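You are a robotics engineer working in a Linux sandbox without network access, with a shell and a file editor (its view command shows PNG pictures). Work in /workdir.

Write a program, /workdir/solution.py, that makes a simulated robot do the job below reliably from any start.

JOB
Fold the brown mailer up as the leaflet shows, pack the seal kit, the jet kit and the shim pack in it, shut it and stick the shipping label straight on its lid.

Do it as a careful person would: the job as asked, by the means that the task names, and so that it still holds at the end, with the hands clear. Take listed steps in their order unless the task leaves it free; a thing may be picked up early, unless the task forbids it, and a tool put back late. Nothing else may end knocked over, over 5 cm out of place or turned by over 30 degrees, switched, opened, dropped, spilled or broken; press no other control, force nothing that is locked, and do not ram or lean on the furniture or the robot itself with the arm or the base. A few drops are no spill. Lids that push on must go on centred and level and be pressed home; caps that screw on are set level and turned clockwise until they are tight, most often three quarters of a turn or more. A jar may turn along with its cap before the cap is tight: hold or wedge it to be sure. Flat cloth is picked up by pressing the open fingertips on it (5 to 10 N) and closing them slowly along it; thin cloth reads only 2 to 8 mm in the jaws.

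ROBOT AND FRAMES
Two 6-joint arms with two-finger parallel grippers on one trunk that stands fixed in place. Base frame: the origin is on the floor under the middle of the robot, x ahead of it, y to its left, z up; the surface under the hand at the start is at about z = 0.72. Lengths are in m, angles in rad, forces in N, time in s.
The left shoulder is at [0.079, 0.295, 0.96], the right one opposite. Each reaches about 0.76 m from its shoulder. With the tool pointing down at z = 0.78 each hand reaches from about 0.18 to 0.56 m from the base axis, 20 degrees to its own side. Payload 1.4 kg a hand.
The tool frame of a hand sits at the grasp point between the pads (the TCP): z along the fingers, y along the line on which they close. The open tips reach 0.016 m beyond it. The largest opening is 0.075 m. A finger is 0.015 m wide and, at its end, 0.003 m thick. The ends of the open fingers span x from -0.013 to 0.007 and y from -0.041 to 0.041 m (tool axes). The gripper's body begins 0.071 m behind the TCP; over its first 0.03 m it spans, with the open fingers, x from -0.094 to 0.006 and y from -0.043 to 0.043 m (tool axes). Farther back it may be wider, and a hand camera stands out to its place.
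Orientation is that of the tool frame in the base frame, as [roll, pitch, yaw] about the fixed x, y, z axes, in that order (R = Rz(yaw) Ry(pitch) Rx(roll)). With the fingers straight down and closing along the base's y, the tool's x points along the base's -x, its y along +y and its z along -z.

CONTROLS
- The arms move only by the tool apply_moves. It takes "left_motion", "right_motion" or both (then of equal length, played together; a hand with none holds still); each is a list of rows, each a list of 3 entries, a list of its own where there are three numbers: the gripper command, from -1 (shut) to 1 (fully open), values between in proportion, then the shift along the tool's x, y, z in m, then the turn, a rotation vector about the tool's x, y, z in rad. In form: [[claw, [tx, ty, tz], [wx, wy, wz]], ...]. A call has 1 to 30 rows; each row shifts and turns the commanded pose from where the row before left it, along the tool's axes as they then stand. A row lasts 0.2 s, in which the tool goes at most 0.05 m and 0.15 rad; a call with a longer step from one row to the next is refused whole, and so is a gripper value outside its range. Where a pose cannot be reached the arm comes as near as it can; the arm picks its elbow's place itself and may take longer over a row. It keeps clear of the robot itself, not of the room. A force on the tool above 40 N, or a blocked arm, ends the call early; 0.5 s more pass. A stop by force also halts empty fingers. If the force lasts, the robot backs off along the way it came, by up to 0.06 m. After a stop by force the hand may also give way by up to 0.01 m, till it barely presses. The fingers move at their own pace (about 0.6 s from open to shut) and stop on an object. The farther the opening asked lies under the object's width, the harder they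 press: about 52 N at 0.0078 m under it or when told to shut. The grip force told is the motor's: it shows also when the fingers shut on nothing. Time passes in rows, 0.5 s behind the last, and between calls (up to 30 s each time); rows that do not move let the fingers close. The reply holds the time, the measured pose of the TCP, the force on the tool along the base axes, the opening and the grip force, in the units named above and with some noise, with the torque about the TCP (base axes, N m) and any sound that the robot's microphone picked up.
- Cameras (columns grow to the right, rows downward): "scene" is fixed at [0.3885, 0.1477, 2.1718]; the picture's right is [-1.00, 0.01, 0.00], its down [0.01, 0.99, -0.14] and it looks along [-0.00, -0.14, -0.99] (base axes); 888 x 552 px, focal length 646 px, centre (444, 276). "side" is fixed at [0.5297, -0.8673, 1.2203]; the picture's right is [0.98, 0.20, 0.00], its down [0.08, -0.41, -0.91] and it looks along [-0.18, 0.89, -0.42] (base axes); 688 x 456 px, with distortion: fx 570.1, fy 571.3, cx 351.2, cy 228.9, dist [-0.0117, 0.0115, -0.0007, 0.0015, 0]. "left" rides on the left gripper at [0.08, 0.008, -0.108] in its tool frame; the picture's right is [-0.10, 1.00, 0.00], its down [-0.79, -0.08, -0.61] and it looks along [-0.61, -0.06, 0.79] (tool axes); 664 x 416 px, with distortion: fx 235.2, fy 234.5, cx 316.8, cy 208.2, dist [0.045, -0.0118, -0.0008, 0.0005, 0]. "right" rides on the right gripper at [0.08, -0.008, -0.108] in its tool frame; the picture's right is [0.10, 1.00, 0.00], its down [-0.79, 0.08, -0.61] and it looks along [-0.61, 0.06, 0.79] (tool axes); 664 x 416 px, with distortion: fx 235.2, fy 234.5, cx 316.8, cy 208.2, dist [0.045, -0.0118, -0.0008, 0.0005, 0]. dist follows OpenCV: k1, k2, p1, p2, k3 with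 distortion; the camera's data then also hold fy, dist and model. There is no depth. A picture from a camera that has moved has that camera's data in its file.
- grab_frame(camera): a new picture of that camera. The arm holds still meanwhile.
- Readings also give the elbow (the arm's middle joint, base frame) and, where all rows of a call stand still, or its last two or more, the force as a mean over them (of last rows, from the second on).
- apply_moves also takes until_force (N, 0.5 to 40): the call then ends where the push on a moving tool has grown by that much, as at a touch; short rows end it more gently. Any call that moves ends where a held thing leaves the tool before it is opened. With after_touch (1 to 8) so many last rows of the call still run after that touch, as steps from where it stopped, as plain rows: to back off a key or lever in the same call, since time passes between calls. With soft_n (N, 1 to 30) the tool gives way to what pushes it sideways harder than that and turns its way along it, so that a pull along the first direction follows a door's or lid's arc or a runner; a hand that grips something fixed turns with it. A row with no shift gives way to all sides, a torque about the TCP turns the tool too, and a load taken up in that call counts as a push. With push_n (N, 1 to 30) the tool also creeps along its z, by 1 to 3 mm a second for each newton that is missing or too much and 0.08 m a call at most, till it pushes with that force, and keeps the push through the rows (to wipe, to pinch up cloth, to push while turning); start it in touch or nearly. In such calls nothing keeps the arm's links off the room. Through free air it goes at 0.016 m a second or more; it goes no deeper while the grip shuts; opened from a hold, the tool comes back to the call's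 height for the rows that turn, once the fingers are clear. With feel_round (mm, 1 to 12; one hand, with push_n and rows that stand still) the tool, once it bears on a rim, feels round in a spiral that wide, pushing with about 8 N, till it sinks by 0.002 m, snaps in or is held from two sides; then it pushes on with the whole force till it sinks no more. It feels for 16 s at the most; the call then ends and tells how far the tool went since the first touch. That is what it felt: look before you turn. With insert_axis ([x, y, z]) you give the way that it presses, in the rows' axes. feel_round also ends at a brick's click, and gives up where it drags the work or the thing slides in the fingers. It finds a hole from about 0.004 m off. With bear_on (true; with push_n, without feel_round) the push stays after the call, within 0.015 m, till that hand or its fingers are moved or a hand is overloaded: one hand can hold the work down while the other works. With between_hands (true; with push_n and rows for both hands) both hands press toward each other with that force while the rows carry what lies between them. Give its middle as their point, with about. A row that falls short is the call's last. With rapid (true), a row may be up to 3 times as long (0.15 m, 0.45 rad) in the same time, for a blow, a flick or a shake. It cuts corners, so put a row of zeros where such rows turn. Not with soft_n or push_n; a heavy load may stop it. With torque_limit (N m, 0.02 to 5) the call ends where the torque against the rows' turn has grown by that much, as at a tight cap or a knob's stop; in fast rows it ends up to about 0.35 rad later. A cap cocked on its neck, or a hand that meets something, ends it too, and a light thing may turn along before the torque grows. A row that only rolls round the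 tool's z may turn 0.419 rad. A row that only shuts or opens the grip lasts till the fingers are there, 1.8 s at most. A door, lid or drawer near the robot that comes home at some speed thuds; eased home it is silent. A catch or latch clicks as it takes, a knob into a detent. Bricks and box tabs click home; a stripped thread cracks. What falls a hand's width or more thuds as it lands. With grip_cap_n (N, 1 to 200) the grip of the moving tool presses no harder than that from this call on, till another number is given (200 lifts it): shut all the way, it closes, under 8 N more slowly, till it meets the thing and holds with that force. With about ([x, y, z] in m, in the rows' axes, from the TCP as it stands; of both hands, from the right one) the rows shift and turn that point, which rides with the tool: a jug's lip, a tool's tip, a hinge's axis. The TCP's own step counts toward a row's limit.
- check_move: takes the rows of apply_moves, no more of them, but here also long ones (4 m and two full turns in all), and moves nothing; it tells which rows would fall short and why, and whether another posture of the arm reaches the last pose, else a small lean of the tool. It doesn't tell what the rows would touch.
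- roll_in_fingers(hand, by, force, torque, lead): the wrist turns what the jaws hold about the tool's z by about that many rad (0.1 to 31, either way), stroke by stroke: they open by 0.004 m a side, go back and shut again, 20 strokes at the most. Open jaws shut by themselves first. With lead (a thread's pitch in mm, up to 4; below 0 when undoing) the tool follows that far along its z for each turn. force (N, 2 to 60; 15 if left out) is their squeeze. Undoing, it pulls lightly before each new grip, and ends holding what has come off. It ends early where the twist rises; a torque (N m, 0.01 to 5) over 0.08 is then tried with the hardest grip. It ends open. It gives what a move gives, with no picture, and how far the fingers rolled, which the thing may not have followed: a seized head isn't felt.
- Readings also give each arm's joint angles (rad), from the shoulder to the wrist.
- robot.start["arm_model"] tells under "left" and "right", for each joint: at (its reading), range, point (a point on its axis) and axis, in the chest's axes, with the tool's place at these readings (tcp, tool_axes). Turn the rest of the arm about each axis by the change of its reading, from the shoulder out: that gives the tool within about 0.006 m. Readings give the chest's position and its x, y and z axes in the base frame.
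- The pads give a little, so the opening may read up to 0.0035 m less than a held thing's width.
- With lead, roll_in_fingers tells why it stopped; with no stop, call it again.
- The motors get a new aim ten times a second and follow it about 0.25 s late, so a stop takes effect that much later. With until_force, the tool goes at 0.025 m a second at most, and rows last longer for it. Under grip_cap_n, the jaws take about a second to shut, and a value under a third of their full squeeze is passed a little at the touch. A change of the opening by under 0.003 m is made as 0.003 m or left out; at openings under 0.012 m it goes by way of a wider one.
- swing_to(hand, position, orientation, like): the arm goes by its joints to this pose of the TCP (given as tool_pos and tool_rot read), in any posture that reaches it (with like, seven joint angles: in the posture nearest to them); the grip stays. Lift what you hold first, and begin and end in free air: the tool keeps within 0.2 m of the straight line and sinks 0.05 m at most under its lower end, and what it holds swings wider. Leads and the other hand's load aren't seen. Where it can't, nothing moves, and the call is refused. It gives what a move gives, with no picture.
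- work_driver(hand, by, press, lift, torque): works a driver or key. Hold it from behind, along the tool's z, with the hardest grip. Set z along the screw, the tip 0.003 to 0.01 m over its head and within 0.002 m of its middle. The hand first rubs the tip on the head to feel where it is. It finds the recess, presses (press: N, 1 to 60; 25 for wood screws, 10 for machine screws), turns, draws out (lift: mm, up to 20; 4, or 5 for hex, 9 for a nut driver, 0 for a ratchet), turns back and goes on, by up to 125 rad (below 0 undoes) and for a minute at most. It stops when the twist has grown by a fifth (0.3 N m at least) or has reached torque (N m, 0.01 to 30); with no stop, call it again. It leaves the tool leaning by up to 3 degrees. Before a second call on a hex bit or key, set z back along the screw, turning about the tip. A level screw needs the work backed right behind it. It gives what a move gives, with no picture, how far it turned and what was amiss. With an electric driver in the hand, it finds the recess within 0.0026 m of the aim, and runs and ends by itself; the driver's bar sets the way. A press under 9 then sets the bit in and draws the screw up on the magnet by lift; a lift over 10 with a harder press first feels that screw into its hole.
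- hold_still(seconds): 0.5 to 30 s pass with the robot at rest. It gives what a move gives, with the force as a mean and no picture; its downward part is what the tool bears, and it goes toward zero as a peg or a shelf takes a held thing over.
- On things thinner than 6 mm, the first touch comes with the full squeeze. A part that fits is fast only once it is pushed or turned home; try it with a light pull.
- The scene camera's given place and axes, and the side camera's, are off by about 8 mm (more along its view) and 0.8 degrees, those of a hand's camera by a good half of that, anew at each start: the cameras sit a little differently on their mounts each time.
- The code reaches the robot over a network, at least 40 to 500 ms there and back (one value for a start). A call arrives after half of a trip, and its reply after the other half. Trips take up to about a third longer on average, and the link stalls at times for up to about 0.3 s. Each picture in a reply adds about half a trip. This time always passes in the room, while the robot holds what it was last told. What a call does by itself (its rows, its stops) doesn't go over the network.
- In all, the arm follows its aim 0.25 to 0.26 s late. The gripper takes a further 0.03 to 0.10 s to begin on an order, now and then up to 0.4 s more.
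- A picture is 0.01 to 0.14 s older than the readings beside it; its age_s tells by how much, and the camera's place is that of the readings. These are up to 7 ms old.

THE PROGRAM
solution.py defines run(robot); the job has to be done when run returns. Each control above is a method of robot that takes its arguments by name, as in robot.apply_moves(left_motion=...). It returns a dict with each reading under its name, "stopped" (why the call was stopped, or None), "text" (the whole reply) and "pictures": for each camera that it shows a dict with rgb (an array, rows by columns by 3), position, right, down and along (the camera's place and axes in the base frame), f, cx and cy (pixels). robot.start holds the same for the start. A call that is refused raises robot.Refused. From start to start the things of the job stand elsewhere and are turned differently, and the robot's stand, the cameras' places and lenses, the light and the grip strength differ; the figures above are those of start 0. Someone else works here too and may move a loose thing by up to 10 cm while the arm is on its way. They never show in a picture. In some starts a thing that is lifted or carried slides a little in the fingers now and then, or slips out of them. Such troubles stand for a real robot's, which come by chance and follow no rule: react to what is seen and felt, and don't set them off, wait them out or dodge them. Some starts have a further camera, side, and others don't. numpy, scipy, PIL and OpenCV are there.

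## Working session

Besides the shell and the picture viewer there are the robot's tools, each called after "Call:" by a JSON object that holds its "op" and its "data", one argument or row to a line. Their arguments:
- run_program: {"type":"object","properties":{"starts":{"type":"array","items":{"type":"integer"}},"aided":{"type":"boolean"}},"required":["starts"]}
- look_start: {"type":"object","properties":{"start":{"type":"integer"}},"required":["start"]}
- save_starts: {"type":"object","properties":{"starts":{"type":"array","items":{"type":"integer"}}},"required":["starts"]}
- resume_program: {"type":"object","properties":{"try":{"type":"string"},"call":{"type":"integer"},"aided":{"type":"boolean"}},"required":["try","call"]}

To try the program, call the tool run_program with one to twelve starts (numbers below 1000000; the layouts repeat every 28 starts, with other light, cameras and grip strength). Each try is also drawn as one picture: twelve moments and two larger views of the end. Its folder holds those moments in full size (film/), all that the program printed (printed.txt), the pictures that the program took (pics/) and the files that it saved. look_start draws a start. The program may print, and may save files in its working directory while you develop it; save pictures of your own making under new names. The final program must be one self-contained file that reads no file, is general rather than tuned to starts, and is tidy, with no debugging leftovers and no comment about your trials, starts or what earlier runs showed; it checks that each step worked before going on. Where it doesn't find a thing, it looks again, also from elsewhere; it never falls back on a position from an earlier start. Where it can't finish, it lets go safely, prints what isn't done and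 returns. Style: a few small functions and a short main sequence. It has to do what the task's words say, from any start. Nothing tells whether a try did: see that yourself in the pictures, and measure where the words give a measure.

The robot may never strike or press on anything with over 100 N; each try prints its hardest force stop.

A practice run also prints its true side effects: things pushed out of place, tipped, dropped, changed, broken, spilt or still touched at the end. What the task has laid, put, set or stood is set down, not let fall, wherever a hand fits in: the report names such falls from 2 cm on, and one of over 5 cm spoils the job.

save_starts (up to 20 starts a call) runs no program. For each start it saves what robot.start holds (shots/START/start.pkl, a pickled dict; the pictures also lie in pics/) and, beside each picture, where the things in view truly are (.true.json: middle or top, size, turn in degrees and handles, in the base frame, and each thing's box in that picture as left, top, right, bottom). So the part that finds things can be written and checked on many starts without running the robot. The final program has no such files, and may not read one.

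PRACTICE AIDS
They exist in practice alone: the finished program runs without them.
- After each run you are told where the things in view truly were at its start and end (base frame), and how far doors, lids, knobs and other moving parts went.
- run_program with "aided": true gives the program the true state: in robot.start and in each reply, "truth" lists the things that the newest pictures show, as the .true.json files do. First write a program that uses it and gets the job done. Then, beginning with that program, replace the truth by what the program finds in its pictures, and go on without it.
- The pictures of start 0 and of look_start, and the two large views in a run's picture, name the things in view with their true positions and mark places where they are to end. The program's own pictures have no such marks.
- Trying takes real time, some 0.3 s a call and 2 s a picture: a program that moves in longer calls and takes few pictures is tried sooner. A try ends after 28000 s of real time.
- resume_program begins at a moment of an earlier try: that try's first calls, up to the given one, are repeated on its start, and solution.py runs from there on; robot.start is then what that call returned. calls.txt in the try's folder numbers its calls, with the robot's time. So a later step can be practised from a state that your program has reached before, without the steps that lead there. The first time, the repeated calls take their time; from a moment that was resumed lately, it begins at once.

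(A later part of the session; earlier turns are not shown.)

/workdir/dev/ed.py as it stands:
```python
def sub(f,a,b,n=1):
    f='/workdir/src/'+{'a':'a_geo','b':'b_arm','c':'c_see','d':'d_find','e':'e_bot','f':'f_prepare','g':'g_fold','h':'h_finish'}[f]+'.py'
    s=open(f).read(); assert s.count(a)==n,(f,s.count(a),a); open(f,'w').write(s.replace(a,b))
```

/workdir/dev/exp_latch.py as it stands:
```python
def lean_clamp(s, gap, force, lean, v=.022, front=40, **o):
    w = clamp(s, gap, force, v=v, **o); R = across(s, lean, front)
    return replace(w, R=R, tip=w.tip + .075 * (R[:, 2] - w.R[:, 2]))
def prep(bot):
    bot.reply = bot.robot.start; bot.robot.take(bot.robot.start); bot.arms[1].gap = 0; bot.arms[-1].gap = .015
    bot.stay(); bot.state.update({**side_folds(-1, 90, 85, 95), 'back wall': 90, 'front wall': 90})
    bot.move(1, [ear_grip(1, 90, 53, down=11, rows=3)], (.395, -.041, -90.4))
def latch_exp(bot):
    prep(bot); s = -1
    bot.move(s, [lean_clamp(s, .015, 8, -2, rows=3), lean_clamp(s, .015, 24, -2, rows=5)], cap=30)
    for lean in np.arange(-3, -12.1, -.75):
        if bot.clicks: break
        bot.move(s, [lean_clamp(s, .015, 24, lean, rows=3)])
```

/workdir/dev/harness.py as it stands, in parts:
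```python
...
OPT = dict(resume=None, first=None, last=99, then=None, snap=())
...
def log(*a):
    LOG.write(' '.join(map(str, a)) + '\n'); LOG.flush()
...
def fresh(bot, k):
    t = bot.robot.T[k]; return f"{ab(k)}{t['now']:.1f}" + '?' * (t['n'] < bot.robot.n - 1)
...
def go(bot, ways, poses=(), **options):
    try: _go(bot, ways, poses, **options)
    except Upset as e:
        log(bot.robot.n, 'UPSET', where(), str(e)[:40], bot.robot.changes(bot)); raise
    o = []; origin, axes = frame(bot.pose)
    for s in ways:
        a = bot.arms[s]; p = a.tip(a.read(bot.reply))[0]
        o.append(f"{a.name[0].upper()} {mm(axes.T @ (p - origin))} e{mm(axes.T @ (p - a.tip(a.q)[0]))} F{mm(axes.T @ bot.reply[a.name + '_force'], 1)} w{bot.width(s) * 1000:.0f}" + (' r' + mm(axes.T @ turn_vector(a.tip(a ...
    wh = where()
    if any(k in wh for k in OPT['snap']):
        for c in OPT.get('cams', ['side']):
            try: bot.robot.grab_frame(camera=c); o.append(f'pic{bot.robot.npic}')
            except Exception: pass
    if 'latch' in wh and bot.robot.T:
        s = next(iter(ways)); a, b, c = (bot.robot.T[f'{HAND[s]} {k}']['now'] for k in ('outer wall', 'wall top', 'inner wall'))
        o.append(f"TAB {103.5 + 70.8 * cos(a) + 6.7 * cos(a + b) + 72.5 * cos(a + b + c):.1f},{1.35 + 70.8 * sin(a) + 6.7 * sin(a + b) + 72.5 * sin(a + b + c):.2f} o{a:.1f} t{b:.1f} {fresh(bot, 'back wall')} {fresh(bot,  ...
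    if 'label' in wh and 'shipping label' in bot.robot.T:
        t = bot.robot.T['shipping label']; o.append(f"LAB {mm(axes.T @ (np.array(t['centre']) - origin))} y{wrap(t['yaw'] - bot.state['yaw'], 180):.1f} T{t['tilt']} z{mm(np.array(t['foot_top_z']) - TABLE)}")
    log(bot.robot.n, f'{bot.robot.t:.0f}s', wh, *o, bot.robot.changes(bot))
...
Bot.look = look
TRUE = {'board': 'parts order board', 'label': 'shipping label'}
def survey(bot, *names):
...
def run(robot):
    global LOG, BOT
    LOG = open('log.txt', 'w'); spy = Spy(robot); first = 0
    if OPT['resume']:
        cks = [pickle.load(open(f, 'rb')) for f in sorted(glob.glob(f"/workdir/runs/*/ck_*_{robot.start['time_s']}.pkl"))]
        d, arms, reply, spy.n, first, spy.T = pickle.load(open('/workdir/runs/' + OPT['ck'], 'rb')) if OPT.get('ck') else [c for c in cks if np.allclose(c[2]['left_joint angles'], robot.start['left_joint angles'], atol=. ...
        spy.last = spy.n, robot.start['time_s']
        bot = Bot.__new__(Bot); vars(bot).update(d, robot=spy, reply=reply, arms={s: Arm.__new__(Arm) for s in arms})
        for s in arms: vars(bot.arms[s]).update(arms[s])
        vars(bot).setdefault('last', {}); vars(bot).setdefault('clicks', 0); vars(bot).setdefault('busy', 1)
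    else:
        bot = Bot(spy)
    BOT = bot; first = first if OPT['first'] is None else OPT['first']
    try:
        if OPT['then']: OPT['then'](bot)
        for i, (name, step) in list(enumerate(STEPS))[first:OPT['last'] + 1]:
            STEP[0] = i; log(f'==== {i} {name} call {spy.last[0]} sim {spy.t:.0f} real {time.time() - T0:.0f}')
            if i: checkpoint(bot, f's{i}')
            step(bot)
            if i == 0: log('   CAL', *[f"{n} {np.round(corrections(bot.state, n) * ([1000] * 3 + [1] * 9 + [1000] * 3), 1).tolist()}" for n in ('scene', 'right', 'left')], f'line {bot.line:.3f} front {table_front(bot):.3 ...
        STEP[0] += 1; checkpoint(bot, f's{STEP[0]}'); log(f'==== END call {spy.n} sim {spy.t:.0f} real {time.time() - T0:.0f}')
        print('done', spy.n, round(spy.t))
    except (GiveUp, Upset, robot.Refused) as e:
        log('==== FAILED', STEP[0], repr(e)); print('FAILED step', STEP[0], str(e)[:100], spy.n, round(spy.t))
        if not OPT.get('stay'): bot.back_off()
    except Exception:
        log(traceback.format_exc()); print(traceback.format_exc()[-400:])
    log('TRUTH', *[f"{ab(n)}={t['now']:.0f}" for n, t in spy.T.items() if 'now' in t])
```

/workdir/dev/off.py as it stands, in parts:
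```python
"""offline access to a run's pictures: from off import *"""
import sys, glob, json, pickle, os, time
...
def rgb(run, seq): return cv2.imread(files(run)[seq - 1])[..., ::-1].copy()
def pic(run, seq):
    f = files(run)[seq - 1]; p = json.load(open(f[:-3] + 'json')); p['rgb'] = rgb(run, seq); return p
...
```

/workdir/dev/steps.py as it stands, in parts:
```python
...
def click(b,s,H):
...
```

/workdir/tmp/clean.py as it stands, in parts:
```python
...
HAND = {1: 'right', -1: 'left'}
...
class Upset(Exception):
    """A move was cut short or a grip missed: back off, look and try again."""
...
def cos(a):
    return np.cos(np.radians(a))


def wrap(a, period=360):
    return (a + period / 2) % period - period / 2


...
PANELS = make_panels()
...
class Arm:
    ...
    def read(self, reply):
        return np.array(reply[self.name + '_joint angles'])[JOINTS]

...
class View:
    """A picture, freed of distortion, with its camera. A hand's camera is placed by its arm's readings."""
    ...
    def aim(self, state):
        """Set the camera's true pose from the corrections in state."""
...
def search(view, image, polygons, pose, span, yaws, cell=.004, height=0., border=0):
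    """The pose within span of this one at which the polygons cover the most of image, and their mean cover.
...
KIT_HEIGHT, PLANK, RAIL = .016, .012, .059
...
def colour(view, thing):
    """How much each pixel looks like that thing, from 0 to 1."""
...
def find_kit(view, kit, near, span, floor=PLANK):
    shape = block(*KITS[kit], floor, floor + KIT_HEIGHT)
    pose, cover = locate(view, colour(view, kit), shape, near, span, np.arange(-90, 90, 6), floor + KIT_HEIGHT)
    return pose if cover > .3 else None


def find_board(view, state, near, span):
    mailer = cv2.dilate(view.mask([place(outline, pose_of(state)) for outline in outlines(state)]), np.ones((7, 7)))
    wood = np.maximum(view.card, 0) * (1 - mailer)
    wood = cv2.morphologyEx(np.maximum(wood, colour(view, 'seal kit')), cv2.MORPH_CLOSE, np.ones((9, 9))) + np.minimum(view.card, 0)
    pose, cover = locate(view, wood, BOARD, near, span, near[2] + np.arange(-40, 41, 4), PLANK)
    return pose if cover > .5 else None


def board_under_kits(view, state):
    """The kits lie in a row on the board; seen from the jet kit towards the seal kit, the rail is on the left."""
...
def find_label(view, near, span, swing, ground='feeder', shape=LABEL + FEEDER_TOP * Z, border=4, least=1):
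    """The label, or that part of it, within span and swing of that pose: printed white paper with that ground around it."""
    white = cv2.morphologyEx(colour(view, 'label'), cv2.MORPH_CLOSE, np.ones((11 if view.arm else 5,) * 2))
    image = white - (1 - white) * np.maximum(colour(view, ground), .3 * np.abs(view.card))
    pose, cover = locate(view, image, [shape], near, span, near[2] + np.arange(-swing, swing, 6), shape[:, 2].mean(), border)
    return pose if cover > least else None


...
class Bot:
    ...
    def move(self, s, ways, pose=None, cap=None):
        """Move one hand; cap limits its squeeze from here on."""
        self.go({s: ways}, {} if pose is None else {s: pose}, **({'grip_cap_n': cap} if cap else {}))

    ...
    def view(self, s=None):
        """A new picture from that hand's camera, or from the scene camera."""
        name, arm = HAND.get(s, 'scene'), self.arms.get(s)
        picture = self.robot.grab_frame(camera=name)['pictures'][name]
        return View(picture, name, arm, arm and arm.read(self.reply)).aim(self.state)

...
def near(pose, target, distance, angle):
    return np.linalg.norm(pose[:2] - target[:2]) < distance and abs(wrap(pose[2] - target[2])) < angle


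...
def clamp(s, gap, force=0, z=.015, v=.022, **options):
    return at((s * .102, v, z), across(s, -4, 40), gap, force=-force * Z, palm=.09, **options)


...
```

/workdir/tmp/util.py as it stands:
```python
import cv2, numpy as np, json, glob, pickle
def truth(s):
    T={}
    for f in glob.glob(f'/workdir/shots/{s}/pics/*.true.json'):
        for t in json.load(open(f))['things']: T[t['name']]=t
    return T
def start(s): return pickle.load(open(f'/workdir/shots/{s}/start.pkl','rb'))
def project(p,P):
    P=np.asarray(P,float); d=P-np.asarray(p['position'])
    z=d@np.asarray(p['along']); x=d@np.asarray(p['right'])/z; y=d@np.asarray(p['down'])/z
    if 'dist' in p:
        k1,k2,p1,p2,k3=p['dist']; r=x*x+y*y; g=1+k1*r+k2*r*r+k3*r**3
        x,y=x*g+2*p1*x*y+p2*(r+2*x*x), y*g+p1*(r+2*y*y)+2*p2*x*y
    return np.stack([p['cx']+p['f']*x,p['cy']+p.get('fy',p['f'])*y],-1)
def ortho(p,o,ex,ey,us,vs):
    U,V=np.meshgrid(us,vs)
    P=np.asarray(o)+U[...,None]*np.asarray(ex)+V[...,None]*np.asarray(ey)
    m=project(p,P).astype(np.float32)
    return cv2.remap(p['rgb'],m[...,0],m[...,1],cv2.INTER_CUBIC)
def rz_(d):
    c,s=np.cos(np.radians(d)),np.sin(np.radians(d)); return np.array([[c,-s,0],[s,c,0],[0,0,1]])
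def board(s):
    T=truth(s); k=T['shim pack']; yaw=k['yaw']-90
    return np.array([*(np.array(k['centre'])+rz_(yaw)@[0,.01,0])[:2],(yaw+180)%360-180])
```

```bash
cd /workdir; cut -c1-200 runs/097_start23/log.txt | head -30
```

```text
242 516s - R 100,23,37 e-0,-2,-3 F-2,0,8 w2 r-1,-0,-0 M2,7,1/-4 F=88 B=83 rfe=86 rbe=87 low=90 lfe=90 lbe=90 lwt=67 riw=26 liw=110
243 518s - L -104,16,15 e-4,-6,1 F1,-2,25 w15 r-1,2,-1 M2,7,1/-4 lwt=69 liw=108
244 519s - L -104,16,15 e-3,-6,1 F-0,-3,26 w15 r-1,1,-1 M2,7,1/-4
245 520s - L -103,17,17 e-2,-5,2 F-1,-2,27 w15 r-1,1,-1 M2,7,1/-4
246 522s - L -103,18,17 e-1,-4,2 F-2,-3,27 w15 r-1,0,-1 M2,7,1/-4
247 523s - L -104,17,16 e-1,-5,0 F-2,-2,27 w16 r-1,0,-1 M2,7,1/-4
248 524s - L -104,18,17 e-0,-4,2 F-3,-3,26 w16 r-1,-0,-1 M2,7,1/-4
249 525s - L -104,17,15 e1,-5,-0 F-3,-4,27 w16 r-1,-1,-1 M2,7,1/-4
250 526s - L -104,17,16 e1,-5,1 F-4,-2,27 w16 r-1,-1,-1 M2,7,1/-4
251 528s - L -104,18,17 e2,-4,2 F-4,-4,25 w17 r-1,-1,-1 M2,7,1/-4
252 529s - L -104,17,16 e3,-5,1 F-4,-4,27 w17 r-1,-2,-1 M2,7,1/-4
253 530s - L -104,17,16 e3,-5,1 F-4,-3,26 w17 r-1,-1,-1 M2,7,1/-4
254 532s - L -106,17,16 e3,-5,0 F-5,-3,27 w18 r-1,-2,-1 M2,7,1/-4 liw=109
255 533s - L -104,16,16 e5,-6,-0 F-4,-4,27 w17 r-1,-2,-1 M2,7,1/-4
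256 534s - L -105,17,16 e5,-5,0 F-6,-5,26 w17 r-1,-2,-1 M2,7,1/-4
==== END call 256 sim 534 real 209
TRUTH F=88 B=83 row=0 rfe=86 rbe=87 low=90 rwt=0 lfe=91 lbe=91 lwt=69 rw=0 LID=-1 riw=26 liw=110 TK=-0 lw=0
```

```bash
cd /workdir; python - <<'E'
p='dev/harness.py'; s=open(p).read()
s=s.replace("    if 'latch' in wh and bot.robot.T:\n","    if ('latch' in wh or OPT.get('tab')) and bot.robot.T:\n")
s=s.replace("s = next(iter(ways)); a, b, c","s = OPT.get('tab') or next(iter(ways)); a, b, c")
s=s.replace("TAB {103.5 + 70.8 * cos(a) + 6.7 * cos(a + b) + 72.5 * cos(a + b + c):.1f}","TAB {103.5 + 70.8 * cos(a) + 6.7 * cos(a + b) + 72.5 * cos(a + b + c):.2f}")
s=s.replace("""{fresh(bot, 'back wall')} {fresh(bot, 'front wall')} {fresh(bot, HAND[s] + ' back ear')}""","""{fresh(bot, HAND[s] + ' back ear')}""")
open(p,'w').write(s)
E
cat >> dev/exp_latch.py <<'E'
def latch_exp2(bot):
    prep(bot); s = -1
    bot.move(s, [lean_clamp(s, .014, 4, -1, rows=3), lean_clamp(s, .014, 12, -1, rows=5)], cap=30)
    for lean in np.arange(-2, -10.1, -.5):
        if bot.clicks: break
        bot.move(s, [lean_clamp(s, .014, 12, lean, rows=2)])
        T = bot.robot.T; a, b, c = (T[f'left {k}']['now'] for k in ('outer wall', 'wall top', 'inner wall'))
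        if 103.5 + 70.8 * cos(a) + 6.7 * cos(a + b) + 72.5 * cos(a + b + c) > 96.3: break
    for f in 14, 16, 18, 20, 23, 26, 30:
        if bot.clicks: break
        bot.move(s, [lean_clamp(s, .014, f, lean, rows=3)])
E
dev/build "exec(open('/workdir/dev/exp_latch.py').read()); OPT.update(first=9,last=0,resume=True,ck='095_start23/ck_c_491.5.pkl',then=latch_exp2,stay=True,rot=True,tab=-1)"
```

```text
(no output)
```

Call:
{"op": "resume_program", "data": {
  "try": "runs/095_start23",
  "call": 250,
  "aided": true
}}

```text
start 23: the program ran to its end; ended at 543 s after 27 calls; force stops 0; side effects: post board was pushed out of place; post box right front ear is still touched; post box right back ear is still touched; post box left side is still touched; post box left inner is still touched; post box left roll is still touched; picture: runs/098_start23/film.png
truly, at the start (base frame, m): brown mailer middle [0.308, -0.122, 0.721], turned -122.0 degrees; seal kit middle [0.404, 0.297, 0.74], turned -140.0 degrees; brown mailer inside top [0.312, -0.124, 0.723], turned -122.0 degrees; jet kit middle [0.508, 0.175, 0.74], turned -140.0 degrees; shim pack middle [0.456, 0.236, 0.74], turned -140.0 degrees; shipping label middle [0.407, -0.502, 0.795], turned -70.0 degrees; brown mailer front wall middle [0.226, -0.071, 0.721], turned to 0.0 degrees (shut 90.0, open 0.0); brown mailer back wall middle [0.391, -0.173, 0.721], turned to -0.0 degrees (shut 90.0, open 0.0); brown mailer right outer wall middle [0.235, -0.241, 0.721], turned to 0.0 degrees (shut 90.0, open 0.0); brown mailer right front ear middle [0.16, -0.181, 0.721], turned to -0.0 degrees (shut 90.0, open 0.0); brown mailer right back ear middle [0.322, -0.281, 0.721], turned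 to 0.0 degrees (shut 90.0, open 0.0); brown mailer left outer wall middle [0.381, -0.004, 0.721], turned to 0.0 degrees (shut 90.0, open 0.0); brown mailer right wall top middle [0.215, -0.274, 0.721], turned to 0.0 degrees (shut 90.0, open 0.0); brown mailer left front ear middle [0.294, 0.037, 0.721], turned to -0.0 degrees (shut 90.0, open 0.0); brown mailer left back ear middle [0.457, -0.064, 0.721], turned to 0.0 degrees (shut 90.0, open 0.0); brown mailer left wall top middle [0.402, 0.029, 0.721], turned to 0.0 degrees (shut 90.0, open 0.0)
truly, at the end (base frame, m): brown mailer middle [0.403, -0.042, 0.721], turned -95.0 degrees; seal kit middle [0.38, 0.361, 0.74], turned -97.0 degrees; jet kit middle [0.539, 0.343, 0.74], turned -96.0 degrees; shim pack middle [0.46, 0.352, 0.74], turned -96.0 degrees; shipping label middle [0.407, -0.502, 0.795], turned -70.0 degrees; brown mailer left outer wall middle [0.412, 0.061, 0.757], turned to 90.3 degrees (shut 90.0, open 0.0); brown mailer left inner wall middle [0.412, 0.054, 0.76], turned to 109.2 degrees (shut 90.0, open 0.0); brown mailer right back ear middle [0.428, -0.146, 0.756], turned to 86.4 degrees (shut 90.0, open 0.0); brown mailer left front ear middle [0.377, 0.061, 0.757], turned to 90.0 degrees (shut 90.0, open 0.0); brown mailer left wall top middle [0.412, 0.057, 0.794], turned to 70.8 degrees (shut 90.0, open 0.0); brown mailer right front ear middle [0.36, -0.141, 0.757], turned to 85.2 degrees (shut 90.0, open 0.0); brown mailer right outer wall middle [0.391, -0.18, 0.722], turned to 0.3 degrees (shut 90.0, open 0.0); brown mailer right wall top middle [0.388, -0.219, 0.722], turned to 0.4 degrees (shut 90.0, open 0.0); brown mailer right lid wing middle [0.455, -0.165, 0.853], turned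 to 0.1 degrees (shut 90.0, open 0.0); brown mailer right inner wall middle [0.385, -0.254, 0.738], turned to 25.6 degrees (shut 90.0, open 0.0); brown mailer back wall middle [0.464, -0.047, 0.757], turned to 90.2 degrees (shut 90.0, open 0.0)
truly, parts that move: brown mailer front wall turns from 90 (shut) to 0 (open) degrees: 0 at the start, 0 to 0 on the way, 0 at the end; brown mailer back wall turns from 90 (shut) to 0 (open) degrees: -0 at the start, -0 to 90.2 on the way, 90.2 at the end; brown mailer right outer wall turns from 90 (shut) to 0 (open) degrees: 0 at the start, 0 to 0.4 on the way, 0.3 at the end; brown mailer right front ear turns from 90 (shut) to 0 (open) degrees: -0 at the start, -0 to 86.2 on the way, 85.2 at the end; brown mailer right back ear turns from 90 (shut) to 0 (open) degrees: 0 at the start, 0 to 87 on the way, 86.4 at the end; brown mailer left outer wall turns from 90 (shut) to 0 (open) degrees: 0 at the start, 0 to 90.4 on the way, 90.3 at the end; brown mailer right wall top turns from 90 (shut) to 0 (open) degrees: 0 at the start, 0 to 0.4 on the way, 0.4 at the end; brown mailer left front ear turns from 90 (shut) to 0 (open) degrees: -0 at the start, -0 to 90.8 on the way, 90 at the end
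done 266 542
```

```bash
cd /workdir; cut -c1-160 runs/098_start23/log.txt | head -34
```

```text
242 516s - R 100,23,37 e0,-1,-3 F-2,-0,9 w2 r-1,-0,-0 TAB 93.78,2.28 o90.3 t67.2 lbe88.9? lfe90.0 gap 15.0>14.7 g1 M2,7,1/-4 F=88 B=83 rfe=85 rbe=87 low=90 lfe=
243 518s - L -101,20,19 e-2,-2,5 F1,-1,17 w14 r-0,2,-1 TAB 92.96,2.17 o90.3 t68.6 lbe88.9? lfe90.0 gap 14.0>14.0 g1 M2,7,1/-4 liw=108
244 519s - L -101,20,19 e-1,-2,4 F1,-2,17 w14 r-0,1,-1 TAB 92.95,2.16 o90.3 t68.7 lbe88.9? lfe90.0 gap 14.0>14.0 g2 M2,7,1/-4 lwt=69
245 520s - L -101,20,19 e-0,-2,4 F-2,-3,16 w14 r-0,1,-1 TAB 92.95,2.16 o90.3 t68.7 lbe88.9? lfe90.0 gap 14.0>14.0 g2 M2,7,1/-4
246 521s - L -101,20,19 e-0,-2,4 F-2,-3,17 w14 r-0,0,-1 TAB 92.95,2.16 o90.3 t68.7 lbe88.9? lfe90.0 gap 14.0>14.0 g2 M2,7,1/-4
247 522s - L -102,20,19 e-1,-2,4 F-2,-2,15 w14 r-1,0,-0 TAB 92.95,2.14 o90.4 t68.7 lbe88.9? lfe90.0 gap 14.0>14.5 g4 M2,7,1/-4
248 523s - L -102,20,19 e0,-2,4 F-1,-2,15 w14 r-0,-0,-1 TAB 92.95,2.16 o90.3 t68.7 lbe88.9? lfe90.0 gap 14.0>14.5 g3 M2,7,1/-4
249 524s - L -101,20,19 e1,-2,4 F-2,-3,17 w14 r-0,-1,-1 TAB 93.08,2.13 o90.4 t68.7 lbe88.9? lfe90.0 gap 14.0>14.5 g4 M2,7,1/-4
250 525s - L -101,19,19 e2,-3,4 F-3,-4,15 w15 r-1,-0,-1 TAB 93.08,2.15 o90.3 t68.7 lbe88.9? lfe90.0 gap 14.0>15.0 g7 M2,7,1/-4
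251 526s - L -101,19,19 e2,-3,3 F-3,-4,15 w15 r-1,-1,-1 TAB 93.21,2.14 o90.3 t68.7 lbe88.9? lfe90.0 gap 14.0>15.0 g6 M2,7,1/-4
252 527s - L -101,19,19 e3,-3,4 F-4,-3,15 w15 r-0,-1,-1 TAB 93.21,2.14 o90.3 t68.7 lbe88.9? lfe90.0 gap 14.0>15.2 g7 M2,7,1/-4
253 528s - L -102,19,19 e2,-3,4 F-4,-3,16 w16 r-0,-1,-1 TAB 93.20,2.12 o90.4 t68.7 lbe88.9? lfe90.1 gap 14.0>15.5 g9 M2,7,1/-4
254 529s - L -103,19,19 e2,-3,4 F-2,-3,16 w15 r-1,-1,-1 TAB 94.85,2.06 o90.4 t68.7 lbe88.9? lfe90.5 gap 14.0>15.0 g6 M2,7,1/-4 liw=109
255 530s - L -103,20,19 e3,-2,4 F-4,-4,17 w15 r-1,-1,-1 TAB 94.97,2.05 o90.4 t68.8 lbe88.9? lfe90.5 gap 14.0>15.2 g7 M2,7,1/-4
256 531s - L -103,20,20 e3,-2,4 F-4,-1,15 w15 r-0,-1,-1 TAB 95.10,2.05 o90.4 t68.8 lbe88.9? lfe90.5 gap 14.0>15.2 g9 M2,7,1/-4
257 532s - L -104,19,18 e2,-3,3 F-5,-4,16 w16 r-1,-1,-1 TAB 95.10,2.05 o90.4 t68.8 lbe88.9? lfe90.5 gap 14.0>15.5 g9 M2,7,1/-4
258 533s - L -103,19,19 e4,-3,3 F-4,-3,15 w16 r-1,-2,-1 TAB 95.22,2.04 o90.4 t68.8 lbe88.9? lfe90.8 gap 14.0>16.0 g11 M2,7,1/-4
259 534s - L -104,19,19 e4,-3,4 F-4,-3,16 w15 r-0,-1,-1 TAB 97.23,1.99 o90.3 t69.3 lbe88.9? lfe90.0 gap 14.0>15.0 g12 M2,7,1/-4
260 535s - L -105,18,18 e3,-4,3 F-3,-2,16 w15 r-1,-1,-1 TAB 97.22,1.96 o90.3 t69.5 lbe88.9? lfe90.0 gap 14.0>15.2 g12 M2,7,1/-4
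261 537s - L -105,19,18 e2,-3,3 F-3,-3,19 w15 r-1,-1,-1 TAB 97.22,1.95 o90.3 t69.6 lbe88.9? lfe90.0 gap 14.0>15.2 g12 M2,7,1/-4
262 538s - L -105,18,17 e2,-4,2 F-2,-2,21 w15 r-1,-1,-1 TAB 97.21,1.94 o90.3 t69.7 lbe88.9? lfe90.0 gap 14.0>15.2 g12 M2,7,1/-4
263 539s - L -105,19,18 e3,-3,2 F-3,-3,23 w16 r-1,-1,-1 TAB 97.19,1.88 o90.4 t70.2 lbe88.9? lfe90.0 gap 14.0>15.5 g14 M2,7,1/-4 lwt=70
264 540s - L -105,17,16 e3,-5,1 F-2,-2,25 w16 r-1,-1,-1 TAB 97.19,1.88 o90.3 t70.3 lbe88.9? lfe90.0 gap 14.0>15.5 g14 M2,7,1/-4
265 541s - L -107,17,15 e1,-5,-1 F-4,-4,26 w16 r-1,-0,-1 TAB 97.18,1.85 o90.3 t70.5 lbe88.9? lfe90.0 gap 14.0>15.5 g14 M2,7,1/-4
266 542s - L -109,13,10 e-2,-9,-5 F-0,-1,30 w16 r-2,0,-1 TAB 97.17,1.82 o90.3 t70.8 lbe88.9? lfe90.0 gap 14.0>15.5 g14 M2,7,1/-4
==== END call 266 sim 542 real 144
TRUTH F=88 B=83 row=0 rfe=85 rbe=86 low=90 rwt=0 lfe=90 lbe=89 lwt=71 rw=0 LID=-1 riw=26 liw=109 TK=-0 lw=0
```

```bash
cd /workdir; cat >> dev/exp_latch.py <<'E'
def latch_exp3(bot):
    prep(bot); s = -1
    for gap in .0125, .0127, .0123, .0129, .0121:
        if bot.clicks: break
        with suppress(Upset):
            bot.move(s, [clamp(s, .016, 0, rows=3), clamp(s, gap, 0, rows=5)], cap=30)
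            bot.move(s, [clamp(s, gap, 10, rows=3), clamp(s, gap, 10, rows=2)])
            bot.move(s, [clamp(s, gap, 22, rows=3), clamp(s, gap, 22, rows=3)])
E
dev/build "exec(open('/workdir/dev/exp_latch.py').read()); OPT.update(first=9,last=0,resume=True,ck='095_start23/ck_c_491.5.pkl',then=latch_exp3,stay=True,rot=True,tab=-1)"
```

```text
(no output)
```

Call:
{"op": "resume_program", "data": {
  "try": "runs/095_start23",
  "call": 250,
  "aided": true
}}

```text
start 23: the program ran to its end; ended at 522 s after 6 calls; force stops 0; side effects: post board was pushed out of place; post box right front ear is still touched; post box right back ear is still touched; post box left inner is still touched; post box left side is still touched; post box left roll is still touched; picture: runs/099_start23/film.png
truly, at the start (base frame, m): brown mailer middle [0.308, -0.122, 0.721], turned -122.0 degrees; seal kit middle [0.404, 0.297, 0.74], turned -140.0 degrees; brown mailer inside top [0.312, -0.124, 0.723], turned -122.0 degrees; jet kit middle [0.508, 0.175, 0.74], turned -140.0 degrees; shim pack middle [0.456, 0.236, 0.74], turned -140.0 degrees; shipping label middle [0.407, -0.502, 0.795], turned -70.0 degrees; brown mailer front wall middle [0.226, -0.071, 0.721], turned to 0.0 degrees (shut 90.0, open 0.0); brown mailer back wall middle [0.391, -0.173, 0.721], turned to -0.0 degrees (shut 90.0, open 0.0); brown mailer right outer wall middle [0.235, -0.241, 0.721], turned to 0.0 degrees (shut 90.0, open 0.0); brown mailer right front ear middle [0.16, -0.181, 0.721], turned to -0.0 degrees (shut 90.0, open 0.0); brown mailer right back ear middle [0.322, -0.281, 0.721], turned to 0.0 degrees (shut 90.0, open 0.0); brown mailer left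 outer wall middle [0.381, -0.004, 0.721], turned to 0.0 degrees (shut 90.0, open 0.0); brown mailer right wall top middle [0.215, -0.274, 0.721], turned to 0.0 degrees (shut 90.0, open 0.0); brown mailer left front ear middle [0.294, 0.037, 0.721], turned to -0.0 degrees (shut 90.0, open 0.0); brown mailer left back ear middle [0.457, -0.064, 0.721], turned to 0.0 degrees (shut 90.0, open 0.0); brown mailer left wall top middle [0.402, 0.029, 0.721], turned to 0.0 degrees (shut 90.0, open 0.0)
truly, at the end (base frame, m): brown mailer middle [0.403, -0.042, 0.721], turned -95.0 degrees; seal kit middle [0.38, 0.361, 0.74], turned -97.0 degrees; brown mailer inside top [0.407, -0.042, 0.723], turned -95.0 degrees; jet kit middle [0.539, 0.343, 0.74], turned -96.0 degrees; shim pack middle [0.46, 0.352, 0.74], turned -96.0 degrees; shipping label middle [0.407, -0.502, 0.795], turned -70.0 degrees; brown mailer left outer wall middle [0.412, 0.061, 0.757], turned to 90.3 degrees (shut 90.0, open 0.0); brown mailer left inner wall middle [0.412, 0.054, 0.759], turned to 100.7 degrees (shut 90.0, open 0.0); brown mailer right back ear middle [0.428, -0.146, 0.756], turned to 86.4 degrees (shut 90.0, open 0.0); brown mailer left front ear middle [0.377, 0.061, 0.757], turned to 90.0 degrees (shut 90.0, open 0.0); brown mailer left wall top middle [0.412, 0.057, 0.793], turned to 79.6 degrees (shut 90.0, open 0.0); brown mailer right front ear middle [0.36, -0.141, 0.757], turned to 85.2 degrees (shut 90.0, open 0.0); brown mailer right outer wall middle [0.391, -0.18, 0.722], turned to 0.3 degrees (shut 90.0, open 0.0); brown mailer right wall top middle [0.388, -0.219, 0.722], turned to 0.4 degrees (shut 90.0, open 0.0); brown mailer right lid wing middle [0.455, -0.165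, 0.853], turned to 0.1 degrees (shut 90.0, open 0.0); brown mailer right inner wall middle [0.385, -0.254, 0.738], turned to 25.6 degrees (shut 90.0, open 0.0)
truly, parts that move: brown mailer front wall turns from 90 (shut) to 0 (open) degrees: 0 at the start, 0 to 0 on the way, 0 at the end; brown mailer back wall turns from 90 (shut) to 0 (open) degrees: -0 at the start, -0 to -0 on the way, -0 at the end; brown mailer right outer wall turns from 90 (shut) to 0 (open) degrees: 0 at the start, 0 to 0.4 on the way, 0.3 at the end; brown mailer right front ear turns from 90 (shut) to 0 (open) degrees: -0 at the start, -0 to 86.2 on the way, 85.2 at the end; brown mailer right back ear turns from 90 (shut) to 0 (open) degrees: 0 at the start, 0 to 87 on the way, 86.4 at the end; brown mailer left outer wall turns from 90 (shut) to 0 (open) degrees: 0 at the start, 0 to 90.3 on the way, 90.3 at the end; brown mailer right wall top turns from 90 (shut) to 0 (open) degrees: 0 at the start, 0 to 0.4 on the way, 0.4 at the end; brown mailer left front ear turns from 90 (shut) to 0 (open) degrees: -0 at the start, -0 to 90 on the way, 90 at the end
done 245 522
```

```bash
cd /workdir; cut -c1-160 runs/099_start23/log.txt | sed 's/lbe[0-9.?]* //' | head -34
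```

```text
242 516s - R 100,23,37 e0,-1,-3 F-2,-0,9 w2 r-1,-0,-0 TAB 93.78,2.28 o90.3 t67.2 lfe90.0 gap 15.0>14.7 g1 M2,7,1/-4 F=88 B=83 rfe=85 rbe=87 low=90 lfe=
243 518s - L -104,21,21 e-2,-1,6 F-1,-2,6 w12 r-0,1,-0 TAB 97.16,2.14 o90.3 t67.9 lfe90.0 gap 12.5>12.3 g3 M2,7,1/-4 liw=112
244 520s - L -104,20,19 e-2,-2,4 F-2,-2,14 w12 r-0,1,-1 TAB 97.14,2.08 o90.3 t68.4 lfe90.0 gap 12.5>12.3 g2 M2,7,1/-4
245 !! -  heard: click, click
245 522s - L -104,18,16 e-2,-4,1 F-1,-2,25 w12 r-1,1,-1 TAB 97.29,0.83 o90.3 t79.6 lfe90.0 gap 12.5>12.5 g3 M2,7,1/-4 lwt=80 liw=101
==== END call 245 sim 522 real 54
TRUTH F=88 B=83 row=0 rfe=85 rbe=86 low=90 rwt=0 lfe=90 lbe=89 lwt=80 rw=0 LID=-1 riw=26 liw=101 TK=-0 lw=0
```

```bash
cd /workdir; python - <<'E'
import re,glob
for f in sorted(glob.glob('runs/095_*/log.txt')):
    o=[]
    for l in open(f):
        if l.startswith('====') and o: print(f[14:16],*o); o=[]
        if 'latch_side:1236' in l:
            m=re.search(r'TAB ([\d.]+),([-\d.]+) .* t([\d.]+) .*gap ([\d.]+)>([\d.]+) g(\d+)',l)
            if m: o.append(f"[{m[4]}:g{m[6]} u{float(m[1])-90:.1f} t{float(m[3]):.0f}]")
            elif 'click' in l: o.append('CLICK')
            elif 'stopped' in l: o.append('s')
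E
```

```text
21 s [12.0:g2 u7.0 t73] CLICK [10.5:g41 u7.4 t82]
21 [12.0:g2 u4.6 t69] [10.5:g6 u5.0 t69] [9.0:g14 u7.3 t72] [13.0:g0 u5.6 t70] [11.0:g2 u5.5 t69] [10.0:g5 u7.2 t74] CLICK [8.0:g29 u7.4 t84]
22 [12.0:g9 u7.2 t62] s [10.5:g5 u7.2 t68] [9.0:g25 u7.3 t68] [13.0:g2 u4.6 t70] s CLICK [11.0:g1 u7.1 t80]
22 s [12.0:g3 u5.3 t69] [10.5:g12 u4.6 t69] [9.0:g9 u7.2 t74] CLICK [13.0:g0 u7.2 t85]
23 [12.0:g6 u7.2 t70] [10.5:g10 u7.2 t69] [9.0:g17 u7.2 t69] [13.0:g2 u5.7 t69] [11.0:g11 u7.2 t69] [10.0:g15 u7.2 t69] [8.0:g20 u7.2 t69] [12.0:g3 u5.6 t69] [10.5:g8 u7.2 t70] [9.0:g20 u7.2 t69] [7.0:g25 u7.2 t69] [11.0:g8 u5.9 t69]
28 [12.0:g3 u5.0 t69] [10.5:g7 u5.2 t69] [9.0:g7 u7.2 t75] CLICK [13.0:g0 u7.2 t94]
28 CLICK [12.0:g0 u6.6 t82]
30 [12.0:g5 u5.1 t69] CLICK [10.5:g7 u7.2 t80]
30 [12.0:g0 u5.7 t70] s CLICK [10.5:g2 u7.3 t80]
32 [12.0:g7 u7.2 t70] s [10.5:g39 u7.3 t68] [9.0:g7 u7.3 t75] CLICK [13.0:g0 u7.3 t84]
32 [12.0:g0 u5.7 t70] [10.5:g5 u5.7 t69] [9.0:g6 u7.3 t74] CLICK [13.0:g0 u7.2 t87]
33 [12.0:g7 u5.5 t69] [10.5:g9 u6.0 t69] [9.0:g11 u7.2 t70] [13.0:g10 u2.2 t69] [11.0:g6 u5.2 t69] s [10.0:g54 u7.3 t71] [8.0:g13 u7.3 t79] CLICK [12.0:g0 u7.2 t94]
33 [12.0:g6 u2.7 t69] [10.5:g8 u5.6 t69] [9.0:g13 u7.3 t71] CLICK [13.0:g0 u7.3 t88]
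35 s [12.0:g2 u5.5 t69] s [10.5:g2 u7.2 t69] [9.0:g21 u7.2 t69] s [13.0:g1 u5.6 t69] [11.0:g5 u5.6 t69] [10.0:g7 u7.3 t72] [8.0:g18 u7.2 t78] CLICK [12.0:g0 u7.3 t89]
35 [12.0:g2 u4.7 t70] [10.5:g7 u5.0 t69] s [9.0:g50 u7.3 t68] s [13.0:g0 u3.6 t70] s CLICK [11.0:g0 u7.2 t82]
38 [12.0:g7 u5.7 t69] [10.5:g12 u5.9 t69] [9.0:g58 u7.3 t70] [13.0:g3 u5.7 t69] [11.0:g2 u6.0 t69] s CLICK [10.0:g2 u7.1 t81]
38 CLICK [12.0:g0 u7.1 t80]
41 [12.0:g9 u3.8 t69] s [10.5:g5 u7.2 t71] [9.0:g8 u7.2 t70] [13.0:g1 u5.7 t69] [11.0:g5 u5.9 t69] s [10.0:g8 u7.3 t75] CLICK [8.0:g30 u7.4 t83]
41 [12.0:g8 u6.0 t69] [10.5:g9 u4.6 t69] s [9.0:g58 u7.3 t68] s [13.0:g1 u3.8 t70] [11.0:g5 u4.6 t69] s CLICK [10.0:g5 u7.3 t81]
46 [12.0:g6 u4.2 t69] [10.5:g4 u7.2 t72] [9.0:g10 u7.3 t79] CLICK [13.0:g0 u7.3 t91]
47 [12.0:g4 u7.2 t67] [10.5:g7 u7.2 t70] [9.0:g13 u7.2 t69] s [13.0:g1 u4.2 t70] s CLICK [11.0:g2 u7.3 t80]
47 CLICK [12.0:g0 u7.2 t82]
```

```bash
cd /workdir/dev; cat ed.py; cat > /tmp/x.py <<'E'
from ed import sub
sub('g', '''    """Close the jaws just so far that the inner wall's tabs stand over their slots, and press with the palm till they click."""
    clicks = bot.clicks
''', '''    """Close the jaws just so far that the inner wall's tabs stand over their slots, and press with the palm till they click.

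    A wider gap leaves the tabs on the floor, and in a narrower one the walls rub too hard to slide; so the gap is varied.
    """
    clicks, gap = bot.clicks, .0126
''')
sub('g', '''    for gap, force in zip([.012, .0105, .009, .013, .011, .01, .008, .012, .0105, .009, .007, .011], np.linspace(20, 31, 12)):
        if bot.clicks == clicks:
            with suppress(Upset):
                bot.move(s, [clamp(s, .016, 8, rows=3), clamp(s, gap, 8, rows=4), clamp(s, gap, force, rows=5), clamp(s, gap, force, rows=4)])
''', '''    for force in np.minimum(np.arange(23, 53), 30):
        if bot.clicks > clicks:
            break
        with suppress(Upset):
            bot.move(s, [clamp(s, gap + .004, rows=3), clamp(s, gap, rows=5)])
            squeeze = bot.reply[HAND[s] + '_gripper_force']
            bot.move(s, [clamp(s, gap, force, rows=4), clamp(s, gap, force, rows=4)])
            gap = gap - .0007 if squeeze < 9 else min(gap + .001 + squeeze / 7000, .014)
''')
sub('d', '''                    'feeder': np.minimum(''', '''                    'wood': np.maximum(view.card, np.min([(view.tint + .05) * 25, (view.warmth - .09) * 25, (light - .9) * 5], 0)),
                    'feeder': np.minimum(''')
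sub('d', "wood = np.maximum(view.card, 0) * (1 - mailer)", "wood = colour(view, 'wood') * (1 - mailer)")
sub('f', '''def path(pose, target, n=6):''', '''def confirmed(bot, name, seen, angle=180):
    """The thing's pose as a hand's camera has seen it from near; failing that, the one on which two surveys agree."""
    pose = bot.things[name]
    if seen is not None and near(seen, pose, .027, angle):
        return seen
    if name in bot.doubted and near(bot.doubted.pop(name), pose, .008, 4):
        return pose
    bot.doubted[name] = pose
    raise Upset(f'the {name} is not where it was')


def path(pose, target, n=6):''')
sub('f', '''    seen = find_board(bot.view(-1), bot.state, bot.things['board'], .03)
    if seen is None or not near(seen, bot.things['board'], .028, 6):
        raise Upset('the board is not where it was')
''', '''    seen = confirmed(bot, 'board', find_board(bot.view(-1), bot.state, bot.things['board'], .03), 6)
''')
sub('h', '''    seen = find_kit(bot.view(-1), kit, bot.things[kit], .03, PLANK * on_board)
    if seen is None or np.linalg.norm(seen[:2] - bot.things[kit][:2]) > .025:
        raise Upset(f'the {kit} is not where it was')
''', '''    seen = confirmed(bot, kit, find_kit(bot.view(-1), kit, bot.things[kit], .03, PLANK * on_board))
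''')
sub('h', '''    seen = find_label(bot.view(1), bot.things['label'], .03, 18)
    if seen is None:
        raise Upset('the label is not on the feeder')
''', '''    seen = confirmed(bot, 'label', find_label(bot.view(1), bot.things['label'], .03, 18))
''')
sub('e', '''        self.table = self.line''', '''        self.doubted = {}                   # those of them that a hand's camera did not bear out
        self.table = self.line''')
E
PYTHONPATH=. python /tmp/x.py; sed -i "s/vars(bot).setdefault('busy', 1)/vars(bot).setdefault('busy', 1); vars(bot).setdefault('doubted', {})/" harness.py
cd ..; grep -h "find_label right" runs/095*/log.txt runs/093*/log.txt | head -30; grep -h "SURVEY.*label" runs/095*/log.txt | cut -c1-70 | head -14
```

```text
def sub(f,a,b,n=1):
    f='/workdir/src/'+{'a':'a_geo','b':'b_arm','c':'c_see','d':'d_find','e':'e_bot','f':'f_prepare','g':'g_fold','h':'h_finish'}[f]+'.py'
    s=open(f).read(); assert s.count(a)==n,(f,s.count(a),a); open(f,'w').write(s.replace(a,b))
    find_label right pic121 508,-356/-2
    find_label right pic122 512,-462/12
    find_label right pic121 411,-351/-22
    find_label right pic121 521,-443/6
    find_label right pic123 565,-415/17
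    find_label right pic124 435,-405/6
    find_label right pic131 514,-281/-20
    find_label right pic124 496,-384/-6
    find_label right pic123 427,-325/2
    find_label right pic129 572,-435/17
    find_label right pic130 454,-408/24
    find_label right pic114 534,-318/31
    find_label right pic115 576,-359/17
    find_label right pic125 520,-446/-20
    find_label right pic118 506,-310/-6
    find_label right pic132 412,-406/-26
    find_label right pic125 344,-348/-30
    find_label right pic121 500,-444/17
    find_label right pic118 720,-126/-2
    find_label right pic127 491,-310/-13
    find_label right pic117 456,-404/26
   SURVEY pic12 label 509,-357/-2 err -1,-7/0 z0.075 T0 board 523,325/
   SURVEY pic12 label 512,-465/12 err 1,5/1 z0.075 T0 board 606,191/-1
   SURVEY pic12 label 409,-497/20 err 2,5/0 z0.075 T0 board 447,233/13
   SURVEY pic12 label 412,-350/-22 err -10,8/1 z0.075 T0 board 409,319
   SURVEY pic12 label 521,-442/6 err -9,0/-1 z0.075 T0 board 605,258/1
   SURVEY pic12 label 563,-414/17 err 7,3/0 z0.075 T0 board 596,233/10
   SURVEY pic12 label 436,-403/6 err 2,1/-1 z0.075 T0 board 506,358/12
   SURVEY pic12 label 514,-281/-20 err -3,2/2 z0.075 T0 board 570,419/
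   SURVEY pic12 label 498,-384/-6 err -17,-1/0 z0.075 T0 board 433,331
   SURVEY pic12 label 428,-324/2 err -3,0/-1 z0.075 T0 board 458,376/4
   SURVEY pic13 label 571,-435/17 err 1,3/1 z0.075 T0 board 517,245/6 
   SURVEY pic12 label 455,-410/24 err -15,-4/0 z0.075 T0 board 471,273
```

```bash
cd /workdir/dev; ls; cat > /tmp/t.py <<'E'
from off import *
import re
# scene pictures of the starts
out=[]
for s in range(48):
    st=util.start(s); T={t['name']:t for t in util.truth(s)} if isinstance(util.truth(s),list) else util.truth(s)
    m=T['brown mailer']; state={'x':m['centre'][0],'y':m['centre'][1],'yaw':m['yaw'],**dict.fromkeys(PANELS,0)}
    v=View(st['pictures']['scene'],'scene').aim(state)
    b=board_under_kits(v,state); t=T.get('parts order board')
    out.append(f"{s}:"+('None' if b is None else '-' if t is None else f"{(b[0]-t['centre'][0])*1000:.0f},{(b[1]-t['centre'][1])*1000:.0f},{wrap(b[2]-t['yaw'],90):.0f}"))
print(*out)
ims=[]
for f in sorted(glob.glob('/workdir/runs/095*/log.txt')):
    run=f.split('/')[-2]
    ps=re.findall(r'find_board left pic(\d+)',open(f).read())
    if ps:
        v=View(pic(run,int(ps[-1])),'x'); ims.append(cv2.resize(np.hstack([v.rgb[...,::-1].clip(0,255),np.repeat(colour(v,'wood')[...,None]*255,3,2)]),None,fx=.33,fy=.33).astype(np.uint8))
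while len(ims)%3: ims.append(ims[0]*0)
cv2.imwrite('/tmp/v.png',np.vstack([np.hstack(ims[i:i+3]) for i in range(0,len(ims),3)]))
E
PYTHONPATH=. python /tmp/t.py
```

```text
base0.py
build
card.py
chroma.py
cmp.py
ed.py
evl.py
exp_label.py
exp_latch.py
fnd.py
harness.py
lat
lg
lib1.py
lib2.py
main.py
mk
mock.py
mock2.py
mockall
off.py
rol
sm
steps.py
tab
trk.pyTraceback (most recent call last):
  File "/tmp/t.py", line 1, in <module>
    from off import *
  File "/workdir/dev/off.py", line 4, in <module>
    exec(''.join(open(f).read() for f in sorted(glob.glob('/workdir/src/*.py'))))
    ~~~~^^^^^^^^^^^^^^^^^^^^^^^^^^^^^^^^^^^^^^^^^^^^^^^^^^^^^^^^^^^^^^^^^^^^^^^^^
  File "<string>", line 11, in <module>
ModuleNotFoundError: No module named 'cv2'
```

View /tmp/v.png

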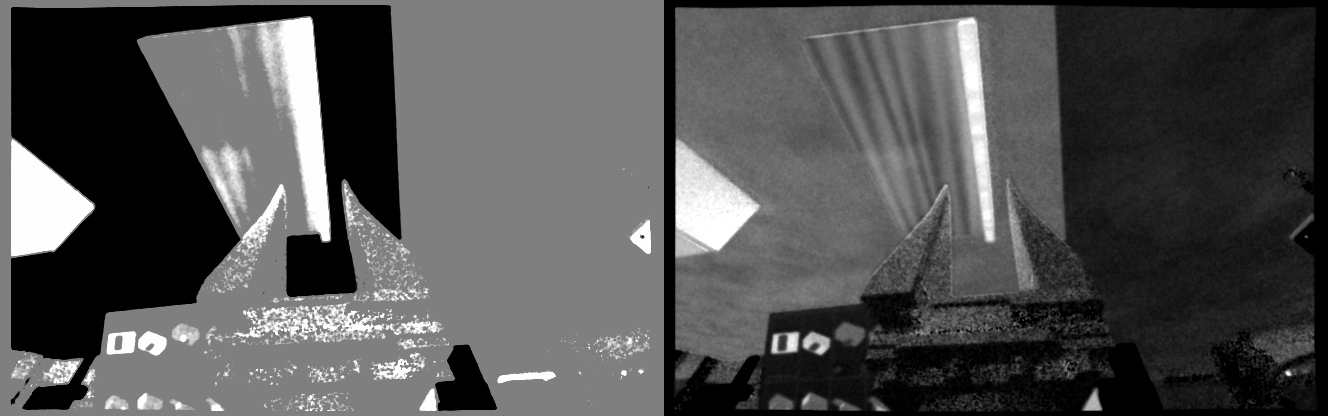

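```bash
cd /workdir/dev; PYTHONPATH=$PYTHONPATH:. python /tmp/t.py
```

```text
0:None 1:- 2:- 3:None 4:- 5:- 6:- 7:- 8:- 9:- 10:-6,-32,-1 11:- 12:- 13:None 14:- 15:None 16:None 17:None 18:None 19:- 20:- 21:- 22:- 23:- 24:1,8,1 25:- 26:- 27:- 28:None 29:None 30:- 31:None 32:- 33:- 34:- 35:-5,-13,0 36:- 37:- 38:- 39:- 40:- 41:None 42:- 43:- 44:None 45:- 46:- 47:8,8,-0
```

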